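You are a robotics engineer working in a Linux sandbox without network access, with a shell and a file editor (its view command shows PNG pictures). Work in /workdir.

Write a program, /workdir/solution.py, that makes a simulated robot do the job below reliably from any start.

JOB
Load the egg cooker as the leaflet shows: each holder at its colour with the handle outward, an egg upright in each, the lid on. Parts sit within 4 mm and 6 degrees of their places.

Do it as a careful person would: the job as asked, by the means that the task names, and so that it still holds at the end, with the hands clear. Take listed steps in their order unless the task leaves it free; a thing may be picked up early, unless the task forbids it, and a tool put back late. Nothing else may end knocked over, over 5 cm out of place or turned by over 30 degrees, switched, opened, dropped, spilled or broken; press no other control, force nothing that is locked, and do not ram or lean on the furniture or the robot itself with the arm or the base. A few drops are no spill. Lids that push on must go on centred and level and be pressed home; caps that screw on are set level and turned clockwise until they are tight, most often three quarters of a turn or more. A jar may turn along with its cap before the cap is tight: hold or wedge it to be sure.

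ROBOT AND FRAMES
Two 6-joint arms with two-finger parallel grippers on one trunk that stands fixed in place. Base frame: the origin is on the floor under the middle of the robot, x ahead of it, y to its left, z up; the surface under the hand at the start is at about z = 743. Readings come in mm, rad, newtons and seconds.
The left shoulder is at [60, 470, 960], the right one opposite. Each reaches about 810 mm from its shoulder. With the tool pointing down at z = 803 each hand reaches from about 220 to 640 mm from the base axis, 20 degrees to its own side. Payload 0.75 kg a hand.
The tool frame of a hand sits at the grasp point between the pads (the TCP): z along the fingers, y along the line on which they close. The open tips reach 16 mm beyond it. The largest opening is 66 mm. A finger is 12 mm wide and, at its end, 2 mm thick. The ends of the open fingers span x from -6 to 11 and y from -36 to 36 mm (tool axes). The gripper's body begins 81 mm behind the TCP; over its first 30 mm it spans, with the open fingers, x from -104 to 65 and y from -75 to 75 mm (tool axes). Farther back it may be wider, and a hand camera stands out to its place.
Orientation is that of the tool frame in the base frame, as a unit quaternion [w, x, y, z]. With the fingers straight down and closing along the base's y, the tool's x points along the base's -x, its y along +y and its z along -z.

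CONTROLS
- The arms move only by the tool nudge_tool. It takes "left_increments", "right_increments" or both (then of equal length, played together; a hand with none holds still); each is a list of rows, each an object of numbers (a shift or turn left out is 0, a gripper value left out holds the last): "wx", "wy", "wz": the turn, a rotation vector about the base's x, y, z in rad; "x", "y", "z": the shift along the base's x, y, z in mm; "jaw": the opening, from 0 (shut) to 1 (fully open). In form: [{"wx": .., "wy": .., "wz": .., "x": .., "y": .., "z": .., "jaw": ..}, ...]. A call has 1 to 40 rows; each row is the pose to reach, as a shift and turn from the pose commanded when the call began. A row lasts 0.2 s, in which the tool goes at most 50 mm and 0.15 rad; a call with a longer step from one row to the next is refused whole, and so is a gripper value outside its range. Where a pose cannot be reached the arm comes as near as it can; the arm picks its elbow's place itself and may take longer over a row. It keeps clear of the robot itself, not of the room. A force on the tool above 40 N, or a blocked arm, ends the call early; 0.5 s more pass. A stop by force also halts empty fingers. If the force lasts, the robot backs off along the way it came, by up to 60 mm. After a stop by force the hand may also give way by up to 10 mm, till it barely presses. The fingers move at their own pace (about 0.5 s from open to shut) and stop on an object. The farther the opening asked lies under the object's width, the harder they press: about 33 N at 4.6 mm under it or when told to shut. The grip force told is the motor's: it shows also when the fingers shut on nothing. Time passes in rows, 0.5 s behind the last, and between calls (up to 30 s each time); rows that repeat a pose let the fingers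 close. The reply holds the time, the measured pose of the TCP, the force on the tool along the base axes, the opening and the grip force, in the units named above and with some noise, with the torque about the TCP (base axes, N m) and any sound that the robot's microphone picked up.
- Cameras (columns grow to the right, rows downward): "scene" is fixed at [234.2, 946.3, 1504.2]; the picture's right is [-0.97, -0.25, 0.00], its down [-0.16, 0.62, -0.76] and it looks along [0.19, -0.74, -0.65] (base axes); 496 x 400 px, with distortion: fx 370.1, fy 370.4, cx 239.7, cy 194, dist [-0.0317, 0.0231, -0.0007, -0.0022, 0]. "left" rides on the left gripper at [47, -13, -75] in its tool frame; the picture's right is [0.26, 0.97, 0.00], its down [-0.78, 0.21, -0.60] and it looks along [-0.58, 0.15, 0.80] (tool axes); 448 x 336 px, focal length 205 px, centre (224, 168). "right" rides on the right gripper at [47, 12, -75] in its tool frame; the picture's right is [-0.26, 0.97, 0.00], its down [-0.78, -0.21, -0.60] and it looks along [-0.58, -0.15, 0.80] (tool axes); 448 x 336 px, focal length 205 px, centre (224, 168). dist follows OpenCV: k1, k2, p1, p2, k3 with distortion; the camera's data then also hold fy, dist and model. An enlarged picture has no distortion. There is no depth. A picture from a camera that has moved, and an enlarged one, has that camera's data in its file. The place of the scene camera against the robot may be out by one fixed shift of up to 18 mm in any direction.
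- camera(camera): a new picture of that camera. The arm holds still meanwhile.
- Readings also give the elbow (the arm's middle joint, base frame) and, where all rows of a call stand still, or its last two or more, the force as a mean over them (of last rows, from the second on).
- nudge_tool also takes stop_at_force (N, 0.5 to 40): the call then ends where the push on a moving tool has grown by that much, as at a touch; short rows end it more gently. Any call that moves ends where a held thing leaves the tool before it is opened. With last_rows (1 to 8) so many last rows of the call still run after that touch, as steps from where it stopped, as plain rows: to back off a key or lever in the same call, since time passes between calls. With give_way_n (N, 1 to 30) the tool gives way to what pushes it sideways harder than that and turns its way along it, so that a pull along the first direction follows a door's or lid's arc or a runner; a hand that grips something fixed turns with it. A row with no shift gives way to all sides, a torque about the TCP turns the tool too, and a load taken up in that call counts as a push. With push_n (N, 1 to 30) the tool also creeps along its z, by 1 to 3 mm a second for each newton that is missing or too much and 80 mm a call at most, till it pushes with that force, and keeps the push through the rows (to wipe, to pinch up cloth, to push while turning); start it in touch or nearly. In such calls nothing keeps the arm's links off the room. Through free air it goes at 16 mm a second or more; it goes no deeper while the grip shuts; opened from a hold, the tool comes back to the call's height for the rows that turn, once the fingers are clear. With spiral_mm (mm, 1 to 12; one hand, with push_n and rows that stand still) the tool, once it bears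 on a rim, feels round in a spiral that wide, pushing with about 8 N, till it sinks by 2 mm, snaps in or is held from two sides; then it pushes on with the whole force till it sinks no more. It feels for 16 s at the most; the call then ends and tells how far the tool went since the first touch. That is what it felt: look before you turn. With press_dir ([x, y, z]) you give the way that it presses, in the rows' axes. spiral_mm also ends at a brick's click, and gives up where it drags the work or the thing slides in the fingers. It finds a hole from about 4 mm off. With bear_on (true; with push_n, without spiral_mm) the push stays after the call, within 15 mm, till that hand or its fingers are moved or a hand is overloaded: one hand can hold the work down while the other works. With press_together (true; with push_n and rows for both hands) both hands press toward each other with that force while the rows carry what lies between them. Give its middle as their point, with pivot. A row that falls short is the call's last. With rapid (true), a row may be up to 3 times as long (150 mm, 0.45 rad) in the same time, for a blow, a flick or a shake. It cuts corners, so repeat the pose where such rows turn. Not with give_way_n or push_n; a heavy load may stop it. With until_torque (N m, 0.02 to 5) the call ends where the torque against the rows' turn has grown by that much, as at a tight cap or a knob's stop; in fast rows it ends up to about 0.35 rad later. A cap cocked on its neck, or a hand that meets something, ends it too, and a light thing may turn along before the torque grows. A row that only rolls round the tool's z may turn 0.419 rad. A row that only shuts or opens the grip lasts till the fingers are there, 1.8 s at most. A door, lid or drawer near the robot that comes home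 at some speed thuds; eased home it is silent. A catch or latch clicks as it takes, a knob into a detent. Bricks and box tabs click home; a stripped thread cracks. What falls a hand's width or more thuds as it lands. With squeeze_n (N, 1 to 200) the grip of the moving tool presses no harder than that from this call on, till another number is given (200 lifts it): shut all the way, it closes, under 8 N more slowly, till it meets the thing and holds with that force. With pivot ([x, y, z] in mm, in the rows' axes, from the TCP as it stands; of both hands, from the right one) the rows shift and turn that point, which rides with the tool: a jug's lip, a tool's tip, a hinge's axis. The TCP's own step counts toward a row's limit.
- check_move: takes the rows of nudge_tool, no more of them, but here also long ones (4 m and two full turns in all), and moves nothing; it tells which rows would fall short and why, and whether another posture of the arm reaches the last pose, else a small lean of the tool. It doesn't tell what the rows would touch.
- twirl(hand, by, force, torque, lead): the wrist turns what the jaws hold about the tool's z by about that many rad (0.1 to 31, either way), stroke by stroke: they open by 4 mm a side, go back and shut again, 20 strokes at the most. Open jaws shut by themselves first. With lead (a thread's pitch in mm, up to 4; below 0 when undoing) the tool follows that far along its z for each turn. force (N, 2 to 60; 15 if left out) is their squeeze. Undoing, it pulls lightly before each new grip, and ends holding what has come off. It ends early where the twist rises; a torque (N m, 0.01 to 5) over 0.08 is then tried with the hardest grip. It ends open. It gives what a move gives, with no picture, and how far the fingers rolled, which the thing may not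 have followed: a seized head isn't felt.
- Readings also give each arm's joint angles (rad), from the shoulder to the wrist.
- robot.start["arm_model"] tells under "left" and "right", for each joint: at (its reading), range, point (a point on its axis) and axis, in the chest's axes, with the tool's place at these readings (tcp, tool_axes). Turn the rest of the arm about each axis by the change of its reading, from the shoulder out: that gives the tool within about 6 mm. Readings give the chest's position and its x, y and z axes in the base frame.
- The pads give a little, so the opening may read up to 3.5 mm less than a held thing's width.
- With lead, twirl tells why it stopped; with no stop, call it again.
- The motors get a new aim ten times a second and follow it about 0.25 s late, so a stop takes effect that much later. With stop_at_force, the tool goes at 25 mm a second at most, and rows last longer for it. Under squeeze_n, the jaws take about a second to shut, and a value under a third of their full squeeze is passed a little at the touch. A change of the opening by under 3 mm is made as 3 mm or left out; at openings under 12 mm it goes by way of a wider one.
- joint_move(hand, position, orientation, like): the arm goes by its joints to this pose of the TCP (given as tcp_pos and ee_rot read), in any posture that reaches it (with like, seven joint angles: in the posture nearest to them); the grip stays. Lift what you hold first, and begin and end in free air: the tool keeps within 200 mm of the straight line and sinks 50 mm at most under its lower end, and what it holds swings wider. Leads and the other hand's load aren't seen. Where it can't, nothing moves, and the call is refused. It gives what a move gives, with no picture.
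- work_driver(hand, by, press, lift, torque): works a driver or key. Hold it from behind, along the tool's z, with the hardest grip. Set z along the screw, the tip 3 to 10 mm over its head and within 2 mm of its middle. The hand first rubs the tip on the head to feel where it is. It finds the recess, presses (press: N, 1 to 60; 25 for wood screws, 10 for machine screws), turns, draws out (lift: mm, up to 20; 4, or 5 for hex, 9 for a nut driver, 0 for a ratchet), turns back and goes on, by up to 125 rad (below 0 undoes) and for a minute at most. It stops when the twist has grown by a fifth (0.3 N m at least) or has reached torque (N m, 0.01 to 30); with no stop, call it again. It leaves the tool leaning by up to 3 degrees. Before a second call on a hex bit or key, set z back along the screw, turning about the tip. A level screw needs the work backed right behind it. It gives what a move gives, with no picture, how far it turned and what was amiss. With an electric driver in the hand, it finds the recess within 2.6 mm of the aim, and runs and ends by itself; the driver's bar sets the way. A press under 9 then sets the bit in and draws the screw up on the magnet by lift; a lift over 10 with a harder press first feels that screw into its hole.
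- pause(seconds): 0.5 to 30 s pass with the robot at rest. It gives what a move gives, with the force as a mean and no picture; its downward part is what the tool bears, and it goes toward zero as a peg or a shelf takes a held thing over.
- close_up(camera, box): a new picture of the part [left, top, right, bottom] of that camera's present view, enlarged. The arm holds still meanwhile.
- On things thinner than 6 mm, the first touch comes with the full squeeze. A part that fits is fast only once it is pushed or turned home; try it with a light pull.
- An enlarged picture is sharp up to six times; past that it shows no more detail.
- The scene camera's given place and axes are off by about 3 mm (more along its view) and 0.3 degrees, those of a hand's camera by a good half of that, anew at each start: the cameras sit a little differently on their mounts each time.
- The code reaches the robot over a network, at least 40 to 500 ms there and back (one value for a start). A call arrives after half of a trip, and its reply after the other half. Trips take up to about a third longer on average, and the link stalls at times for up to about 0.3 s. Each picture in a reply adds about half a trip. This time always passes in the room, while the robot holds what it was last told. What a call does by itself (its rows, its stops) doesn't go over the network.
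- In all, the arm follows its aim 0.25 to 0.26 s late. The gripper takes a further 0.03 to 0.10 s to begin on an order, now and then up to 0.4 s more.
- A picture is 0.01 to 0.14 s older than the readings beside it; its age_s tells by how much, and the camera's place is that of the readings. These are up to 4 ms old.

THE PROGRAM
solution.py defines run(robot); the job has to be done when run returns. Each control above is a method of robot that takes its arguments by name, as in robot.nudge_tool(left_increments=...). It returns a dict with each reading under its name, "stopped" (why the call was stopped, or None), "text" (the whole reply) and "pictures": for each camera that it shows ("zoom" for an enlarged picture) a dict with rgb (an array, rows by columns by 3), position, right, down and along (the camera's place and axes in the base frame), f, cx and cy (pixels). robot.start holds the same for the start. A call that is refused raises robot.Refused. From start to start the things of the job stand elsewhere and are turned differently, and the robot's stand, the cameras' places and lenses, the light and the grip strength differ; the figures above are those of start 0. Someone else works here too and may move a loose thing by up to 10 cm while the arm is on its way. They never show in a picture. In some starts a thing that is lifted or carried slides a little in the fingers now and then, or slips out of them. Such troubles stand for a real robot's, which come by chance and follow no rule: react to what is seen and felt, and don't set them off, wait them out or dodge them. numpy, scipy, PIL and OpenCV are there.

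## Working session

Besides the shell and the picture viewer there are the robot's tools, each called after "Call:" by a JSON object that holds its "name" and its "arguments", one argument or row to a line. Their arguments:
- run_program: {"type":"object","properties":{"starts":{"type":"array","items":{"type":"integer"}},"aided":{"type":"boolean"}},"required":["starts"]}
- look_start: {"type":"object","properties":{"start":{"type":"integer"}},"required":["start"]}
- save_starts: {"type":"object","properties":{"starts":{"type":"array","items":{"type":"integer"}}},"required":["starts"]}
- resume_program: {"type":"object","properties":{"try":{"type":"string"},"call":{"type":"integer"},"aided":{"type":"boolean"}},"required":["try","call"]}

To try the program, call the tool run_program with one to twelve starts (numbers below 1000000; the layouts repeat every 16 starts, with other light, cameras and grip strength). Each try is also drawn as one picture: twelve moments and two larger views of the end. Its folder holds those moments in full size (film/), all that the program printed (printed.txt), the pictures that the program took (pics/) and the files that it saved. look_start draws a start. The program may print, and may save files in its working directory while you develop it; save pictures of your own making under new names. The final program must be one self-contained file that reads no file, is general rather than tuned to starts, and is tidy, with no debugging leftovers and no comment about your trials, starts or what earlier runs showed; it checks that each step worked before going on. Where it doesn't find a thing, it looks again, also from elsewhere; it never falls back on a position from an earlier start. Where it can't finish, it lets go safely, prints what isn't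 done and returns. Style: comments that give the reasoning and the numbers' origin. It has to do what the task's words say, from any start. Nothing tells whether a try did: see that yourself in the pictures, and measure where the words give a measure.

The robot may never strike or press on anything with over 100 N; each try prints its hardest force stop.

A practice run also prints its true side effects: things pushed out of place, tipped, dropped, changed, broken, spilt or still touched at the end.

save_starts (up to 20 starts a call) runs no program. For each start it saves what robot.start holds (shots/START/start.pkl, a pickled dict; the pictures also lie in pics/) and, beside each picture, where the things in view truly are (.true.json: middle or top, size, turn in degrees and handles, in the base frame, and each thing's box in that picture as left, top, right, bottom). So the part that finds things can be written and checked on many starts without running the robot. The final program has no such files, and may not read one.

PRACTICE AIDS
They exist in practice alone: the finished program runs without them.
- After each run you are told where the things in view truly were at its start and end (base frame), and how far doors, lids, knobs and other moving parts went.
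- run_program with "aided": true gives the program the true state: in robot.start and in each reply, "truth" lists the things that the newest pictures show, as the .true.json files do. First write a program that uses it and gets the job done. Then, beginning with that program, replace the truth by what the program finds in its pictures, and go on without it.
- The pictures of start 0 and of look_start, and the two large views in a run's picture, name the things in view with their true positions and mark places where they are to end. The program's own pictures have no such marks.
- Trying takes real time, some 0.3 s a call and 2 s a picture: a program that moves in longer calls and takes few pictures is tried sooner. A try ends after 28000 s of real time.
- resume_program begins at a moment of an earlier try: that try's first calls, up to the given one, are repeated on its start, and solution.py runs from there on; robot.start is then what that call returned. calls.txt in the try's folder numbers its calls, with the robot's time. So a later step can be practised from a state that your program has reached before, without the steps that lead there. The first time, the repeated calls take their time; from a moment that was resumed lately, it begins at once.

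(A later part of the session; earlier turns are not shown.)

```bash
cd /workdir; cat parts/5_arm.py; cat parts/7_look.py
```

```text
# ---------------------------------------------------------------------------- cameras and arms

class Camera(Frame):
    def __init__(self, robot, name, belief, parent, deviation):
        picture = robot.start["pictures"][name]
        pose = camera_pose(picture)
        super().__init__(belief, parent, inv(parent.pose) @ pose if parent else pose, deviation)
        self.robot, self.name = robot, name
        self.focal, self.centre = picture["f"], np.array([picture["cx"], picture["cy"]])
        self.size = np.array(picture["rgb"].shape[1::-1])

    def view(self, points, per_mm):
        """A picture of the points with so many pixels to a mm, stitched from close-ups."""
        seen = moved(inv(self.pose), points)
        pixels = seen[:, :2] / np.maximum(seen[:, 2:], 30) * self.focal + self.centre
        zoom = np.clip(per_mm * seen[:, 2].max() / self.focal, 1, 6)   # no detail past six times
        tile = self.size / zoom
        low = np.clip(pixels.min(0), 0, self.size - tile / 2)
        high = np.clip(pixels.max(0), low + tile / 2, self.size)
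        counts = np.ceil((high - low) / (0.92 * tile))   # the overlap allows for the distortion
        size, centre = ((high - low) * zoom).astype(int), (self.centre - low) * zoom
        canvas = np.zeros((size[1], size[0], 4), np.uint8)
        hull = cv2.convexHull(np.float32(pixels))
        for index in lattice(np.arange(counts[0]), np.arange(counts[1])):
            middle = low + (index + 0.5) * (high - low) / counts
            if cv2.pointPolygonTest(hull, middle.tolist(), True) < -0.4 * norm(tile):
                continue
            corner = np.clip(middle - tile / 2, 0, self.size - tile)
            part = np.round(np.r_[corner, corner + tile]).astype(int).tolist()
            picture = self.robot.close_up(camera=self.name, box=part)["pictures"]["zoom"]
            scale = zoom * self.focal / picture["f"]
            offset = centre - 0.5 - scale * (np.array([picture["cx"], picture["cy"]]) - 0.5)
            layer = cv2.warpAffine(cv2.cvtColor(np.uint8(picture["rgb"]), cv2.COLOR_RGB2RGBA),
                                   np.c_[scale * np.eye(2), offset], size.tolist(),
                                   flags=cv2.INTER_CUBIC)
            filled = cv2.erode(layer[..., 3], np.ones((5, 5))) == 255
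            canvas[filled] = layer[filled]
        view = View(canvas[..., :3], zoom * self.focal, centre, self)
        view.free &= cv2.erode(canvas[..., 3], np.ones((11, 11))) > 0
        return view


# The arm as `arm_model` describes it: the upper arm is cranked by BEND, the wrist is spherical.
UPPER_ARM, FOREARM, HAND_LENGTH, BEND = 305.85, 300.0, 199.75, 0.196
LOWEST = np.array([-2.6, -1.7, BEND + 0.16, -2.2, 0.15, -3.04])     # short of the joints' stops,
HIGHEST = np.array([2.6, 1.215, 3.0, 2.2, 2.19, 3.04])              # a straight elbow or wrist
RESERVE = np.array([0.1, 0.025, 0.15, 0.1, 0.1, 0.12])  # plans leave this much for corrections
REACH = 596.0   # from shoulder to wrist, with that reserve
PARKED = np.array([1.3, -0.6, 1.9, 0, 1.5, 0])      # swung outward, clear of the scene's view
SLACK = doubt(0.6, 0.6, 0.1, 0.1)   # what the arm's constant errors leave unexplained at the tool


class Arm(Frame):
    """One arm.  As a frame it is the tool, and its six errors are those of the joint readings.

    Joint angles here leave out the reading's idle third one, and count alike on both sides.
    """

    def __init__(self, robot, world, side):
        sign = 1 if side == "left" else -1
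        self.stand = Frame(world.belief, None, shift(60, 470 * sign, 960), doubt(5, 2, 0.5, 0))
        super().__init__(world.belief, self.stand, None, np.repeat([0.7, 2.5], 3) * DEG)
        self.robot, self.world, self.side = robot, world, side
        self.mirror = np.array([-sign, 1, 1, -sign, 1, -sign])
        self.parked = PARKED * (sign, 1, 1, 1, 1, 1)
        self.held = self.command = None
        self.read(robot.start)
        self.tool = Frame(world.belief, self, np.eye(4), SLACK)
        self.camera = Camera(robot, side, world.belief, self.tool, doubt(1.7, 2.2, 0.2, 0.2))

    def read(self, reply):
        self.reply = reply
        self.reading = np.delete(reply[f"{self.side}_joint angles"], 2) * self.mirror
        self.opening = reply[f"{self.side}_width"]

    @property
    def joints(self):
        return self.reading + self.belief.errors[self.slot]

    @property
    def shoulder(self):
        return self.stand.pose[:3, 3]

    @property
    def pose(self):
        return self.forward(self.joints)[0]

    def forward(self, joints, as_read=False):
        """The tool's pose and the places of the wrist and the elbow, truly or as they are read."""
        turn, lift, bend, roll, pitch, spin = np.moveaxis(joints, -1, 0)
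        stand = self.stand.base if as_read else self.stand.pose
        elbow = stand @ about("z", turn) @ about("y", lift + BEND) @ shift(z=UPPER_ARM)
        wrist = elbow @ about("y", bend - BEND) @ shift(z=FOREARM)
        hand = about("z", roll) @ about("y", pitch) @ about("z", spin) @ shift(z=HAND_LENGTH)
        return wrist @ hand, wrist[..., :3, 3], elbow[..., :3, 3]

    def inverse(self, tool):
        """The joint angles, elbow up; beyond the arm's reach they lie outside the limits."""
        wrist = inv(self.stand.pose) @ tool @ (inv(self.tool.local) @ shift(z=-HAND_LENGTH))
        x, y, z = np.moveaxis(wrist[..., :3, 3], -1, 0)
        bend = np.arccos(np.clip((x * x + y * y + z * z - UPPER_ARM ** 2 - FOREARM ** 2)
                                 / (2 * UPPER_ARM * FOREARM), -1, 1))
        turn = np.arctan2(y, x)
        lift = (np.arctan2(np.hypot(x, y), z)
                - np.arctan2(FOREARM * np.sin(bend), UPPER_ARM + FOREARM * np.cos(bend)))
        hand = about("y", -lift - bend) @ about("z", -turn) @ wrist
        roll = np.arctan2(hand[..., 1, 2], hand[..., 0, 2])
        spin = np.arctan2(hand[..., 2, 1], -hand[..., 2, 0])
        return np.stack([turn, lift - BEND, bend + BEND, roll, tilt_of(hand), spin], -1)

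    def allows(self, joints, reserve=1.0):
        reading, margin = joints - self.belief.errors[self.slot], reserve * RESERVE
        return ((reading > LOWEST + margin) & (reading < HIGHEST - margin)).all(-1)

    def nearest_joints(self, tool):
        """Joint angles within the limits that come close to the poses."""
        errors = self.belief.errors[self.slot]
        joints = self.inverse(self.drawn_in(tool, REACH + 7))
        return np.clip(joints, LOWEST + errors, HIGHEST + errors)

    def drawn_in(self, tool, reach=REACH):
        """The poses, shifted level toward the shoulder as far as the reach demands."""
        wrist = tool[..., :3, 3] - HAND_LENGTH * tool[..., :3, 2] - self.shoulder
        out = norm(wrist[..., :2], axis=-1)
        excess = np.maximum(out - np.sqrt(np.maximum(reach ** 2 - wrist[..., 2] ** 2, 4e4)), 0)
        return shift(-wrist[..., 0] * excess / out, -wrist[..., 1] * excess / out) @ tool

    def room(self, joints, opening, things):
        """The least distance of the hand and the forearm from the things and the table."""
        tool, wrist, elbow = self.forward(joints)
        points = moved(np.float32(tool), np.float32(hand_skin(opening)))
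        rooms = [clearance(points, things), points[..., 2].min(-1) - self.world.height,
                 clearance(np.linspace(wrist, elbow, 9, axis=-2), things, 70) - 45]
        for thing in things:    # a handle is so slim that it could pass between those points
            if thing.shape is HOLDER and norm(tool[:, :3, 3] - thing.middle, axis=1).min() < 200:
                rooms.append(hand_distance(moved(inv(tool) @ thing.pose, HANDLE), opening) - 1)
        return np.minimum.reduce(rooms)

    def lead(self, joints, directions):
        """By how much the command has to lead the joints, against gravity and friction.

        Weights (kg), softness (rad per N m) and friction (rad) are fitted to slow moves.
        """
        def energy(angles):
            tool, wrist, elbow = self.forward(angles)
            return 0.00981 * (0.86 * elbow[..., 2] + 0.88 * wrist[..., 2] + 0.32 * tool[..., 2, 3])
        load = (energy(joints[:, None] + 1e-4 * np.eye(6)) - energy(joints)[:, None]) / 1e-4
        friction = (3.7, 3.2, 4.5, 2.5, 2, 4.5) + np.abs(load) * (0, 1.25, 1.1, 0, 0, 0)
        return (load * (0, 2.8, 2.8, 4, 4, 0) + directions * friction) / 1000

    def at_ease(self):
        """The command that holds the arm where it is without straining against anything."""
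        return np.clip(self.reading + self.lead(self.reading[None], 0)[0], LOWEST, HIGHEST)

    def take_over(self):
        """Command the present pose outright, since rows count from the commanded pose.

        That is unknown at first, and a stop of either arm resets it for both.
        """
        self.command = self.at_ease()
        pose = self.forward(self.command, as_read=True)[0]
        turn = np.roll(Rotation.from_matrix(pose[:3, :3]).as_quat(), 1)
        try:
            self.read(self.robot.joint_move(
                hand=self.side, position=pose[:3, 3].tolist(), orientation=turn.tolist(),
                like=np.insert(self.command * self.mirror, 2, 0).tolist()))
        except self.robot.Refused:
            debug_say("joint_move refused")  # DEBUG
            self.command = self.reading

    def send(self, commands, opening=None, **options):
        """One call of nudge_tool, with a row for each set of commanded joint angles."""
        poses = self.forward(np.vstack([self.command, commands]), as_read=True)[0]
        steps = np.c_[poses[1:, :3, 3] - poses[0, :3, 3], untwist(poses[1:] @ inv(poses[0]))[:, 3:]]
        jaw = {} if opening is None else {"jaw": float(np.clip(opening / 66, 0, 1))}
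        rows = [dict(zip(("x", "y", "z", "wx", "wy", "wz"), row), **jaw) for row in steps.tolist()]
        before = self.reading
        try:
            self.read(self.robot.nudge_tool(**{f"{self.side}_increments": rows}, **options))
            stop = self.reply["stopped"] or next((key for key in self.reply if "reach" in key), "")
        except self.robot.Refused as refusal:
            stop = refusal
        self.command = commands[-1]
        self.tool.fade(0.98 * np.exp(-norm(self.reading - before)), SLACK)
        debug_send(self, commands, opening, options)  # DEBUG
        if stop:
            self.take_over()
            raise Trouble(f"the {self.side} arm did not finish its move: {stop}")

    def in_rows(self, start, path, pace, turn):
        """Joint angles along a path, so dense that the tool goes and turns no more than this."""
        track = [start]
        for goal in path:
            poses = self.forward(np.linspace(track[-1], goal, 21))[0]
            steps = untwist(inv(poses[:-1]) @ poses[1:])
            rows = 20 * max(norm(steps[:, :3], axis=1).max() / pace,
                            norm(steps[:, 3:], axis=1).max() / turn)
            track += list(np.linspace(track[-1], goal, int(rows) + 2)[1:])
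        return np.array(track)

    def follow(self, path, pace, opening=None):
        """Move through true joint angles, with the tool going up to `pace` mm in a row."""
        if not self.allows(np.array(path), -0.4).all():
            raise Trouble(f"the {self.side} arm cannot reach that pose")
        track = self.in_rows(self.joints, path, pace, 0.09) - self.belief.errors[self.slot]
        directions = np.clip(np.diff(track, axis=0) / 0.001, -1, 1)
        commands = np.clip(track[1:] + self.lead(track[1:], directions), LOWEST, HIGHEST)
        commands = self.in_rows(self.command, commands, 48, 0.13)[1:]   # a row's own limits
        # A call's turn is a single rotation vector, so it has to stay well under half a turn.
        for part in np.array_split(commands, np.ceil(len(commands) / 26)):
            self.send(part, opening)

    def settle(self, tool, points, tolerance, keen=(0, 0, 0)):
        """Correct the pose until these points of the tool are within `tolerance` of their aims.

        Height counts half, and a miss along the direction `keen` threefold.
        """
        goal, extra = self.inverse(tool), 0
        for attempt in range(14):
            miss = moved(tool, points) - moved(self.tool.pose, points)
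            miss = np.maximum(norm(miss * (1, 1, 0.5), axis=1), 3 * np.abs(miss @ keen))
            debug_settle(self, tool, miss)  # DEBUG
            if miss.max() < tolerance * max(1, attempt / 7):    # friction scatters by about 0.6 mm
                break
            before = goal - self.joints
            self.follow([goal + extra], 10)
            after = goal - self.joints      # a joint that sticks is urged on
            extra = np.where(before * after > 0, extra + np.clip(0.6 * after, -0.003, 0.003), 0)

    def press(self, tool, depth):
        """Aim below a pose, by the joints that a force from below would load.

        Aiming straight down would bend the wrist on as well and drag the thing by about 2 mm.
        """
        joints = self.inverse(tool)
        slopes = (self.forward(joints + 1e-4 * np.eye(6))[0][:, 2, 3]
                  - self.forward(joints)[0][2, 3]) / 1e-4
        self.follow([joints - depth * slopes / (slopes @ slopes)], 3)

    def grip(self, opening, **options):
        """Work the fingers.  They shake the arm, which would creep if it were under strain."""
        self.send(self.at_ease()[None])
        self.send(np.tile(self.command, (3, 1)), opening, **options)

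    def hide(self, view, opening=None):
        """Leave out of a view what this arm covers in it."""
        back = inv(view.camera.pose)
        for finger in finger_sections(opening or self.opening, FINGER[:, 0]):
            for piece in np.concatenate([finger[:-1], finger[1:]], 1):
                view.cover(moved(back @ self.tool.pose, piece), 6)
        if view.camera is not self.camera:
            view.cover(moved(back @ self.tool.pose, HAND.skin), 6)
            _, wrist, elbow = self.forward(self.joints)
            for link in moved(back, np.array([[wrist, elbow], [elbow, self.shoulder]])):
                view.cover(link, 45 * view.focal / max(link[:, 2].min(), 200))

    def look(self):
        picture = self.robot.camera(camera=self.side)["pictures"][self.side]
        view = View(picture["rgb"], self.camera.focal, self.camera.centre, self.camera)
        self.hide(view)
        return view


# ------------------------------------------------------------------------------------- looking

WANTED = {COOKER: 1, LEAFLET: 1, GUARD: 1, GRID: 1, LID: 1, BOARD: 1, EGG: 6, HOLDER: 6}
CELLS = [(x, side) for side in SIDES for x in COLUMNS]
COLOURS = ("black", "white", "blue", "green", "yellow", "red")  # as the leaflet takes them


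class Lookout:
    """Finds the things and keeps track of them, with the scene's and the hands' cameras."""

    def __init__(self, robot, planner):
        self.planner, self.world, self.arms = planner, planner.world, planner.arms
        self.scene = Camera(robot, "scene", self.world.belief, None, doubt(10, 10, 0.3, 0.3))

    def overview(self, points, per_mm):
        """The scene camera's picture of the points, without what the arms hide."""
        view = self.scene.view(points, per_mm)
        for arm in self.arms:
            arm.hide(view)
        return view

    def tour(self, point, count, arms=None):
        """Pictures of a point by the nearest hand, from postures that differ widely."""
        for arm in sorted(arms or self.arms, key=lambda arm: norm(arm.shoulder - point)):
            postures = self.planner.viewpoints(arm, point)
            postures = postures[np.abs(postures[:, 5]) < 2.4]
            if len(postures):
                novelty = np.full(len(postures), np.inf)
                for _ in range(count):
                    posture = postures[novelty.argmax()]
                    novelty = np.minimum(novelty, norm(postures - posture, axis=1))
                    self.planner.travel(arm, posture, 66)
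                    yield arm.look()
                return

    def take_in(self, view, but=None):
        """Correct the estimates by all that a picture shows; returns what it should show but
        does not."""
        absent = []
        for thing in self.planner.others(but):
            share = self.world.share_in_view(view, thing) if thing.shape is not LEAFLET else 0
            seen = share > 0.2 and self.world.observe(view, thing)
            per_mm = view.focal / norm(thing.middle - view.camera.pose[:3, 3])
            if not seen and share > 0.7 and per_mm > 0.4:
                debug_say("absent", thing, round(share, 2), round(norm(view.camera.pose[:3, 3] - thing.middle)))  # DEBUG
                absent.append(thing)
        return absent

    def confirm(self, view, thing):
        """Whether the thing is seen.  What is round it comes first, since that fixes the camera."""
        self.take_in(view, thing)
        return self.world.observe(view, thing, nudged=True)

    def look_again(self, thing):
        """Look for the thing from other sides, and forget it if it is not there.

        Only the table is searched for forgotten things, so in the cooker each look is wider.
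        """
        for view in self.tour(thing.middle, 6 if thing.in_cooker else 2):
            if self.confirm(view, thing):
                return True
            thing.loosen(thing.in_cooker * doubt(4, 5, 10, 6), shift(*thing.middle))
        self.world.forget(thing)
        return False

    def tell_ends(self, egg):
        """A lying egg looks much the same end for end, so enlarged pictures have to tell."""
        ends = np.array([np.eye(4), shift(z=EGG.high[2]) @ about("y", np.pi)])
        hits, spread = np.zeros(2), np.diag(doubt(2, 2, 5, 5) ** 2)
        for view in self.tour(egg.middle, 3):
            self.take_in(view)
            view = view.camera.view(egg.surroundings(8), 3)
            hits += [view.fit(EGG, pose, pose, spread, self.world.blockers(view, egg))[3]
                     for pose in inv(view.camera.pose) @ egg.pose @ ends]
        debug_say("ends", hits)  # DEBUG
        if hits.argmax():
            egg.attach(egg.parent, egg.pose @ ends[1])
            egg.loosen(doubt(5, 2, 4, 8), shift(*egg.middle))

    def read_marks(self, view, cooker):
        """The colours that a picture shows on the rim, as votes: [colour, cell]."""
        pose, blockers = inv(view.camera.pose) @ cooker.pose, self.world.blockers(view, cooker)
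        names = []
        for x, side in CELLS:
            mark, metal = (view.colour(moved(pose @ shift(x, side * MARK_ROW, RIM),
                                             lattice(along, (-2, 2), [0])), blockers)
                           for along in ((-10, -3, 3, 10), (-28, -23, 23, 28)))
            names.append(colour_name(mark, metal))
        return np.array([[name == colour for name in names] for colour in COLOURS])

    def missing(self):
        return [shape for shape, count in WANTED.items() if len(self.world.all(shape)) < count]

    def take_stock(self, view, spot=None):
        """Round a spot, or else everywhere: forget what has gone, and find what is missing."""
        world = self.world
        area = WORK_AREA if spot is None else around(spot, 190)
        for thing in self.take_in(view):
            inside = (thing.middle[:2] > area[:2]).all() and (thing.middle[:2] < area[2:]).all()
            loose = thing.parent is world.table and thing.shape is not COOKER
            if inside and loose and not world.observe(view, thing, nudged=True):
                world.forget(thing)
        for shape in self.missing():
            world.discover(view, shape, WANTED[shape] - len(world.all(shape)), area)
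        plain = ((SPOTS[:, :2] - 30 > area[:2]) & (SPOTS[:, :2] + 30 < area[2:])).all(1)
        for corner in lattice((-25, 25), (-25, 25), [world.height + 10]):
            plain &= view.shows(SPOTS + corner, world)
        world.unseen[plain] *= 0.2

    def survey(self):
        self.planner.park()
        heights = self.world.height + np.array([-8, 157])
        self.take_stock(self.overview(lattice(WORK_AREA[::2], WORK_AREA[1::2], heights), 1.0))

    def likely_spots(self):
        """How likely each spot is to hold a missing thing, before any looking."""
        spots = SPOTS + (0, 0, self.world.height + 30)
        gaps = clearance(spots[:, None], self.world.things, 300)
        chances = np.exp(-norm((spots - spots.mean(0)) / (350, 650, np.inf), axis=1) ** 2)
        hints = [self.world.vacated[shape] for shape in self.missing() if shape in self.world.vacated]
        hints += [board.middle for board in self.world.all(BOARD) if EGG in self.missing()]
        for hint in hints:
            chances += 8 * np.exp(-(norm(spots - hint, axis=1) / 130) ** 2)
        return chances * (gaps > 5)

    def search(self):
        """Look with the hands for what is still missing."""
        nearness = np.exp(-(norm(SPOTS[:, None] - SPOTS, axis=2) / 70) ** 2)
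        for _ in range(14):
            if not self.missing():
                break
            best = (nearness @ (self.world.unseen * self.likely_spots())).argmax()
            spot = SPOTS[best] + (0, 0, self.world.height + 20)
            debug_say("search", spot, [NAMES[s] for s in self.missing()])  # DEBUG
            self.world.unseen[nearness[best] > 0.4] *= 0.3    # even if no hand gets a view of it
            for view in self.tour(spot, 2):
                self.take_stock(view, spot)
                if not self.missing():
                    break
```

```bash
cd /workdir; cat parts/6_plan.py
```

```text
# ------------------------------------------------------------------------------------ planning

def pinch(tips, width, azimuths, cost=0.0, beyond=0.0, leans=range(-78, 79, 6), rolls=(0,)):
    """Grasps round one place of the finger tips' middle: records of tool pose, width and cost.

    The fingers close along one of the `azimuths` and reach `beyond` that place.  The tool leans
    about the closing line by one of the `leans`, and across it by one of the `rolls` (degrees).
    """
    azimuth, lean, roll = lattice(azimuths, leans, rolls).T * DEG
    grasps = np.zeros(len(lean), [("pose", float, (4, 4)), ("width", float), ("cost", float)])
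    grasps["pose"] = (shift(*tips) @ about("z", azimuth) @ about("x", roll)
                      @ about("y", np.pi + lean) @ shift(z=beyond) @ shift(*-TIP))
    grasps["width"] = width
    grasps["cost"] = cost + np.minimum((np.c_[lean / 40, roll / 18] / DEG) ** 2, 4).sum(1)
    return grasps


def egg_pinch(short, roll):
    """Grasps of an egg whose finger tips end so many mm short of its waist, if they hold.

    At the upper tip the shell slopes by 2.1 degrees a mm and by nearly half the roll.  The pads'
    friction bears a slope of about 25 degrees.
    """
    slope = 2.1 * (short - 3) + 0.45 * abs(roll)
    width = 43 + (roll / 20) ** 2 - (short - 3) ** 2 / 20
    return pinch((0, 0, EGG_WAIST + short / 2), width, [0] if slope < 21.5 else [],
                 2 + (max(slope - 10, 0) / 5) ** 3, -short / 2, range(-48, 49, 6), [roll])


def by_the_tips(shape, pinches):
    """Those of the grasps in which nothing but the finger tips touches the thing."""
    grasps = np.concatenate(pinches)
    skin = moved(grasps["pose"], hand_skin(grasps["width"] + 10))
    return grasps[shape.distance(skin.reshape(-1, 3)).reshape(len(grasps), -1).min(1) > 1.5]


def hooks():
    """Poses, from a standing holder, of another that is laid over to serve as a rake: a corner of
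    its base dips 8 mm into the ring, and all else stays clear."""
    past, *angles = lattice((-12, 9), np.arange(0, 360, 12), (85, 72), np.arange(45, 360, 90)).T
    azimuth, tilt, roll = np.array(angles) * DEG
    poses = (about("z", azimuth) @ shift(0, past, RING - 8) @ about("x", tilt)
             @ shift(y=np.hypot(25, 25)) @ about("z", roll))
    skin = np.vstack([box_skin(corners, 2) for corners in HOLDER.boxes[1:]])
    skin = skin[norm(skin[:, :2], axis=1) > RING_HOLE]
    return [pose for pose in poses if HOLDER.distance(moved(inv(pose), skin)).min() > 2.5]


GRASPS = {shape: by_the_tips(shape, pinches) for shape, pinches in {
    GUARD: [pinch((0, 0, 20), 4, [0]), pinch((0, 0, 22), 44, [90], 3)],
    GRID: [pinch((0, 0, 36), 4, [0]), pinch((0, 0, 40), 44, [90], 3, 4)]
    + [pinch((11 * side, 0, 41), 4, [0], 2) for side in SIDES],
    # A handle's broad faces give the safer hold: its narrow ones are mostly rounding.
    HOLDER: [pinch(KNOB - (0, 0, 2), 12, [0, 180], 0, 4),
             pinch(KNOB - (0, 0, 2), 18, [90, 270], 1.5, 4)],
    LID: [pinch((0, 0, 24), 22, range(0, 180, 15), 0, 4)],
    EGG: [pinch((0, 0, EGG_WAIST), 43, [0], 0, 5),
          pinch((0, 0, EGG_WAIST + 1), 43, [0], 1, 2, range(-48, 49, 6), range(-12, 13, 6))],
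}.items()}
# Spare grasps for tight spots: a grid by a pair of its walls; a holder by its plates, or its handle
# higher up or a little askew; an egg aslant and above its waist, for a far corner cell.
SPARE_GRASPS = {shape: by_the_tips(shape, pinches) for shape, pinches in {
    GRID: [pinch((35 * side, 37, 14), 16, [90, 270], 6) for side in SIDES]
    + [pinch((68, 0, 14), 24, [0, 180], 6)],
    HOLDER: [pinch((0, 0, RING - 1), 50, range(0, 360, 90), 5, 3, range(-180, 180, 10))]
    + [pinch((17 * i, 17 * j, RING / 2), RING, [0], 2, 0, range(-180, 180, 12), (-90, 90))
       for i in SIDES for j in SIDES]
    + [pinch(KNOB + (0, 0, up), width, np.add(faces, skew), cost + abs(skew) / 3, 4)
       for width, faces, cost in ((12, (0, 180), 1.5), (18, (90, 270), 3))
       for up, skew in ((4, 0), (0, -6), (0, 6))],
    EGG: [egg_pinch(short, roll) for short in (3, 6, 8.5, 10, 11.5) for roll in range(-36, 37, 3)],
}.items()}
WIDE_GAP, NARROW_GAP = 24.0, 6.0    # fingers wider than a thing: with room enough, and at least
REGRASP = 2.5   # what setting a thing down and taking it anew costs in itself


class Place:
    """Where a thing stands or is to stand, relative to the frame that carries it.

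    The last `depth` mm of the way there are a close fit, whose mouth may be set off a little.
    Above them the thing keeps `aside`.
    """

    def __init__(self, shape, parent, local, depth=0.0, aside=(0, 0, 0)):
        self.shape, self.parent, self.local, self.depth = shape, parent, local, depth
        self.in_cooker = is_of_cooker(parent)
        self.gap = NARROW_GAP * (1 if self.in_cooker else 2)
        self.mouth, self.aside = np.zeros(3), parent.pose[:3, :3] @ aside
        under = PEDESTAL.high[0] + 15 - moved(self.pose, shape.corners)[:, 0].min()
        self.aside[0] += max(under, 0)

    @property
    def pose(self):
        return self.parent.pose @ self.local

    def turns(self):
        """The turns about z with which the thing stands there just as well."""
        step = self.shape.period or (5 if self.in_cooker else 15) * DEG
        return about("z", np.arange(0, 359 * DEG, step))

    def error(self, thing):
        """How far the thing's middle is from its place there, in mm, and its turn in degrees."""
        middle = shift(z=self.shape.high[2] / 2)
        pose = inv(self.pose @ middle) @ thing.pose @ middle
        yaw = wrapped(yaw_of(pose), self.shape.period) if self.shape.period else 0
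        return untwist(pose @ about("z", yaw - yaw_of(pose))) / doubt(1, 1, 1, 1)


class Planner:
    """Chooses grasps and ways that the arms can reach and that keep clear of all known things."""

    def __init__(self, world, arms):
        self.world, self.arms = world, arms

    def others(self, thing):
        return [other for other in self.world.things if thing not in (other, other.parent)]

    def cruise(self):
        """The height at which things pass over all but the leaflet, even if not yet found."""
        carried = next((arm.held for arm in self.arms if arm.held), None)
        tops = [thing.surroundings(0)[:, 2].max() for thing in self.others(carried)
                if thing.shape is not LEAFLET]
        unknown = HOLDER if self.world.all(LEAFLET) else LEAFLET
        return 22 + max(tops + [self.world.height + unknown.high[2]])

    def way_up(self, arm, tools, place):
        """The tool poses along which a held thing leaves its place: [..., step, pose]."""
        first = place.depth + 10
        last = max(self.cruise() - place.pose[2, 3], first + 12)
        rises = np.r_[0, first, np.linspace(first + 8, last, 5)]
        aside = np.outer(rises > first, place.aside)
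        poses = shift(aside[:, 0], aside[:, 1], rises) @ tools[..., None, :, :]
        poses[..., 2:, :, :] = arm.drawn_in(poses[..., 2:, :, :], REACH + (4 if arm.held else 0))
        return poses

    def way_back(self, arm, tools):
        """The tool poses along which the empty hand leaves a grasp: back, then up."""
        back = tools[..., None, :, :] @ shift(z=-np.array([0.0, 20, 45]))
        last = back[..., 2:, :, :]
        rise = np.maximum(self.cruise() + 20 - last[..., 2, 3], 20) * (0.4, 1)
        return np.concatenate([back, arm.drawn_in(shift(z=rise) @ last)], -3)

    def access(self, arm, thing, place, holds, widths):
        """The cost of taking or leaving the thing at the place: [turn, hold].

        Once the thing is in the hand, the reserves that the plan kept may be used up.
        """
        reserve, least = (0.2, -3) if arm.held else (1, -1)
        tools = place.pose @ place.turns()[:, None] @ holds
        costs, others = np.full(tools.shape[:2], np.inf), self.others(thing)
        turn, hold = np.nonzero(arm.allows(arm.inverse(tools), reserve))
        if not len(turn):
            return costs
        back, up = self.way_back(arm, tools[turn, hold]), self.way_up(arm, tools[turn, hold], place)
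        joints = arm.inverse(np.concatenate([back, up], 1))
        gaps = np.repeat([place.gap, 0], [back.shape[1], up.shape[1]])
        room = np.where(arm.allows(joints, reserve).all(1), 25.0, -np.inf)
        for step, gap in enumerate(gaps):
            alive = np.flatnonzero(room > least)
            for some in (alive[k:k + 400] for k in range(0, len(alive), 400)):  # to save memory
                room[some] = np.minimum(
                    room[some], arm.room(joints[some, step], widths[hold[some]] + gap, others))
        # Where the arm has to draw in as it lifts, the thing needs room beside its straight way.
        poses = up[:, 2:] @ inv(holds)[hold, None]
        sway = norm(poses[..., :2, 3] - place.pose[:2, 3] - place.aside[:2], axis=-1)
        check = (sway > 1) & (room > least)[:, None]
        if check.any():
            check[check] = clearance(moved(poses[check], thing.shape.skin), others) < 6 + least
            room[check.any(1)] = -np.inf
        # The hand follows its path to within about 3 mm, so coming closer than 8 mm has a cost.  So
        # has a nearly straight elbow, with which the hand creeps by as much while the fingers work.
        risks = (np.maximum(8 - room, 0) / 3.6) ** 3 + (0.42 / (joints[:, 0, 2] - BEND + 1e-3)) ** 3
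        costs[turn, hold] = np.where(room > least, risks, np.inf)
        return costs

    def options(self, thing, place, grasps):
        """The cost of each grasp at the place, and the best turn for it: [arm, grasp] each."""
        costs = np.array([self.access(arm, thing, place, grasps["pose"], grasps["width"])
                          for arm in self.arms])
        return costs.min(1) + grasps["cost"] / 2, costs.argmin(1)

    def grasps_for(self, thing, places):
        """The usual grasps, and the best of the spare ones where the usual ones do poorly."""
        grasps, spare = GRASPS[thing.shape], SPARE_GRASPS.get(thing.shape)
        for place in places:
            if spare is not None and self.options(thing, place, grasps)[0].min() > 4:
                costs = self.options(thing, place, spare)[0].min(0)
                grasps = np.concatenate([grasps, spare[np.argsort(costs)[:30]]])
        return grasps

    def can_take(self, thing, place):
        return self.options(thing, place, self.grasps_for(thing, [place]))[0].min() < np.inf

    def widest_gap(self, arm, thing, tool, width):
        """How much wider than the thing the fingers have room to open at a grasp."""
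        gaps, others = np.linspace(NARROW_GAP, WIDE_GAP, 7), self.others(thing)
        joints = arm.inverse(self.way_back(arm, tool)[:3])
        roomy = [arm.room(joints, width + gap, others).min() > 3 for gap in gaps]
        return max(gaps[np.logical_and.accumulate(roomy)], default=NARROW_GAP)

    def blindness(self, arm, shape, grasps):
        """A cost for each grasp in which the hand's camera sees too little to aim the thing."""
        if shape is EGG:    # it sits right before the camera in every grasp
            return np.zeros(len(grasps))
        camera = arm.camera
        view = View(np.zeros((*camera.size[::-1], 3)), camera.focal, camera.centre, camera)
        arm.hide(view, grasps["width"][0])
        seen = [len(view.visible(shape, pose, [])) for pose in inv(grasps["pose"] @ camera.local)]
        return (np.maximum(90 - np.array(seen), 0) / 22) ** 2

    def free_spots(self, thing):
        """A few roomy spots on the table at which the thing can be set down and taken anew."""
        others, radius = self.others(thing), norm(thing.shape.high - thing.shape.low) / 2
        spots = lattice(np.arange(200, 620, 15), np.arange(-450, 600, 15), [self.world.height])
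        room = clearance(spots[:, None] + lattice([0], [0], (3, 20, 60, 100)), others, 200) - radius
        reaches = np.array([norm(spots[:, :2] - arm.shoulder[:2], axis=1) for arm in self.arms])
        chosen = []
        for reach in [reaches.max(0)] * 3 + [reaches.min(0)] * 2:   # for both arms, then for either
            cost = (np.maximum(reach - 540, 0) + 2 * np.maximum(60 - room, 0)
                    + 0.05 * norm(spots - thing.pose[:3, 3], axis=1))
            cost[room < 15] = np.inf
            for spot in chosen:
                cost[norm(spots - spot, axis=1) < 55] = np.inf
            if np.isfinite(cost.min()):
                chosen.append(spots[cost.argmin()])
        return chosen

    def stops(self, thing):
        """Places on the table for the thing: upright, and lying too if it lies now."""
        rests = thing.shape.rests
        lying = max(rests, key=lambda rest: rest[2, :3] @ thing.pose[2, :3])
        for spot in self.free_spots(thing):
            for yaw in np.arange(0, 360, 30) * DEG:
                if yaw < (thing.shape.period or 1e-3):
                    yield Place(thing.shape, self.world.table, flat(*spot[:2], 0, yaw))
                if lying is not rests[0]:
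                    yield Place(thing.shape, self.world.table, flat(*spot[:2], 0, yaw) @ lying)

    def first_leg(self, thing, start, goal):
        """How to move the thing next: the arm, the grasp, and the goal or a place on the way."""
        grasps = self.grasps_for(thing, (start, goal))
        taking, turns = self.options(thing, start, grasps)
        blind = [self.blindness(arm, thing.shape, grasps) for arm in self.arms]
        places, leaving = [goal], self.options(thing, goal, grasps)[0][None] + blind
        costs = taking + leaving
        for stop in self.stops(thing):
            if not costs.min() > taking.min() + leaving[0].min() + REGRASP + 1:
                break
            places.append(stop)
            leaving = np.vstack([leaving, self.options(thing, stop, grasps)[0][None]])
            onward = np.r_[0, np.full(len(places) - 1, np.inf)][:, None, None]
            for _ in range(3):  # the cost from each stop on, by way of up to three in all
                legs = leaving[1:] + (leaving + onward).min(0)
                onward[1:] = REGRASP + legs.min((1, 2), keepdims=True)
            costs = taking + leaving + onward
        if not np.isfinite(costs.min()):
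            debug_say("no way", taking.min(1), leaving[0].min(1))  # DEBUG
            raise Trouble(f"no hand can bring the {thing} to its place")
        target, arm, index = np.unravel_index(costs.argmin(), costs.shape)
        grasp = grasps[index].copy()
        debug_plan(self, thing, taking, leaving, costs, places, target, arm, grasp)  # DEBUG
        grasp["pose"] = start.turns()[turns[arm, index]] @ grasp["pose"]
        return self.arms[arm], grasp, places[target]

    def overreach(self, pose):
        """By how much a holder's handle is beyond the 700 mm in which any grasp reaches it."""
        return max(min(norm(moved(pose, KNOB) - arm.shoulder) for arm in self.arms) - 700, 0)

    def drags(self, holder, rake):
        """Straight ways on which the rake draws a standing holder nearer: the rake's places along
        each, and its cost by [arm, grasp]."""
        others = [other for other in self.others(holder) if other is not rake]
        for hook in hooks() if tilt_of(holder.pose) < 5 * DEG else ():
            first = Place(HOLDER, holder, hook, 8)
            hooking = self.options(rake, first, GRASPS[HOLDER])[0]
            for heading in np.arange(0, 360, 15) * DEG:
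                places, costs, left = [first], hooking, self.overreach(holder.pose)
                while costs.min() < np.inf:
                    drag = shift(*30 * len(places) * np.array([np.cos(heading), np.sin(heading)]))
                    pair = holder.pose @ np.array([drag, drag @ hook])
                    if (self.overreach(pair[0]) >= left
                            or clearance(moved(pair, HOLDER.skin), others).min() < 10):
                        break
                    places = places + [Place(HOLDER, holder, drag @ hook, 8)]
                    costs = np.maximum(costs, self.options(rake, places[-1], GRASPS[HOLDER])[0])
                    left = self.overreach(pair[0])
                    yield places, costs + left / 5

    def raking(self, holder):
        """How to get at a holder that no hand can take: another holder to serve as a rake, the
        arm, the grasp and the rake's places.  With no places it is just to be put out of the way."""
        grasps, least, plan = GRASPS[HOLDER], np.inf, None
        blind = [self.blindness(arm, HOLDER, grasps) for arm in self.arms]
        for rake in self.world.all(HOLDER):
            if rake is holder or rake.in_cooker:
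                continue
            taking = self.options(rake, Place(HOLDER, rake.parent, rake.local), grasps)[0] + blind
            apart = norm(rake.middle - holder.middle)
            for places, costs in [*self.drags(holder, rake), ([], apart if apart < 170 else np.inf)]:
                costs = costs + taking
                if costs.min() < least:
                    arm, index = np.unravel_index(costs.argmin(), costs.shape)
                    least, plan = costs.min(), (rake, self.arms[arm], grasps[index], places)
            debug_say("raking", rake, least)  # DEBUG
        if not plan:
            raise Trouble(f"no hand can get at the {holder}")
        return plan

    def route(self, arm, goal):
        """Joint angles to pass on the way to `goal`, so that the hand and its load stay clear."""
        others, ends = self.others(arm.held), np.array([arm.joints, goal])
        routes = [[arm.joints, goal]]
        for rise, reach in lattice((30, 70, 130), (REACH, 520, 440)):
            raised = arm.inverse(arm.drawn_in(shift(z=rise) @ arm.forward(ends)[0], reach))
            routes.append([arm.joints, *np.clip(raised, LOWEST + RESERVE, HIGHEST - RESERVE), goal])
        rooms = []
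        for route in routes:
            joints = np.vstack([np.linspace(a, b, 3 + int(np.abs(b - a) @ (30, 30, 25, 12, 12, 6)))
                                for a, b in zip(route, route[1:])])
            room = arm.room(joints, 66.0, others)
            if arm.held:
                skin = moved(arm.forward(joints)[0] @ arm.held.local, arm.held.shape.skin)
                room = np.minimum.reduce([room, clearance(skin, others),
                                          skin[..., 2].min(1) - self.world.height])
            rooms.append(room.min())
            if rooms[-1] > min(18, room[0] - 2, room[-1] - 2):
                return route[1:]
        if max(rooms) < 4:
            raise Trouble(f"the {arm.side} arm has no clear way")
        return routes[int(np.argmax(rooms))][1:]

    def viewpoints(self, arm, point):
        """Safe joint angles at which the hand's camera sees the point above its fingers."""
        azimuth, lean, roll, distance = lattice(
            np.arange(0, 360, 30) * DEG, np.array([12, 28, 44, 58]) * DEG,
            np.arange(0, 360, 45) * DEG, (240, 330, 440)).T
        eyes = shift(*point) @ about("z", azimuth) @ about("y", np.pi - lean) @ shift(z=-distance)
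        tools = eyes @ about("z", roll) @ about("x", -20 * DEG) @ inv(arm.camera.local)
        joints = arm.inverse(tools)
        x, y, z = tools[:, :3, 3].T     # the hand stays over the table and away from its shoulder
        good = (arm.allows(joints) & (z > self.cruise() + 40) & (tools[:, 2, 2] < -0.5) & (x > 200)
                & (np.abs(y) < 680) & (norm(tools[:, :2, 3] - arm.shoulder[:2], axis=1) > 220))
        if good.any():
            good[good] = arm.room(joints[good], 66.0, self.world.things) >= 25
        for thing in self.world.all(COOKER) + self.world.all(LEAFLET):
            back = inv(thing.pose)
            good &= ~thing.shape.hides(moved(back, eyes[:, :3, 3]), moved(back, point)[0], 0)
        costs = distance / 100 + 3 * lean + np.abs(joints[:, 5]) / 2
        return joints[good][np.argsort(costs[good], kind="stable")]

    def park(self, but=None):
        for arm in self.arms:
            if arm is not but and norm(arm.joints - arm.parked) > 0.3:
                arm.follow(self.route(arm, arm.parked), 36)

    def travel(self, arm, joints, opening=None):
        self.park(but=arm)
        arm.follow(self.route(arm, joints), 25 if arm.held else 36, opening)
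```

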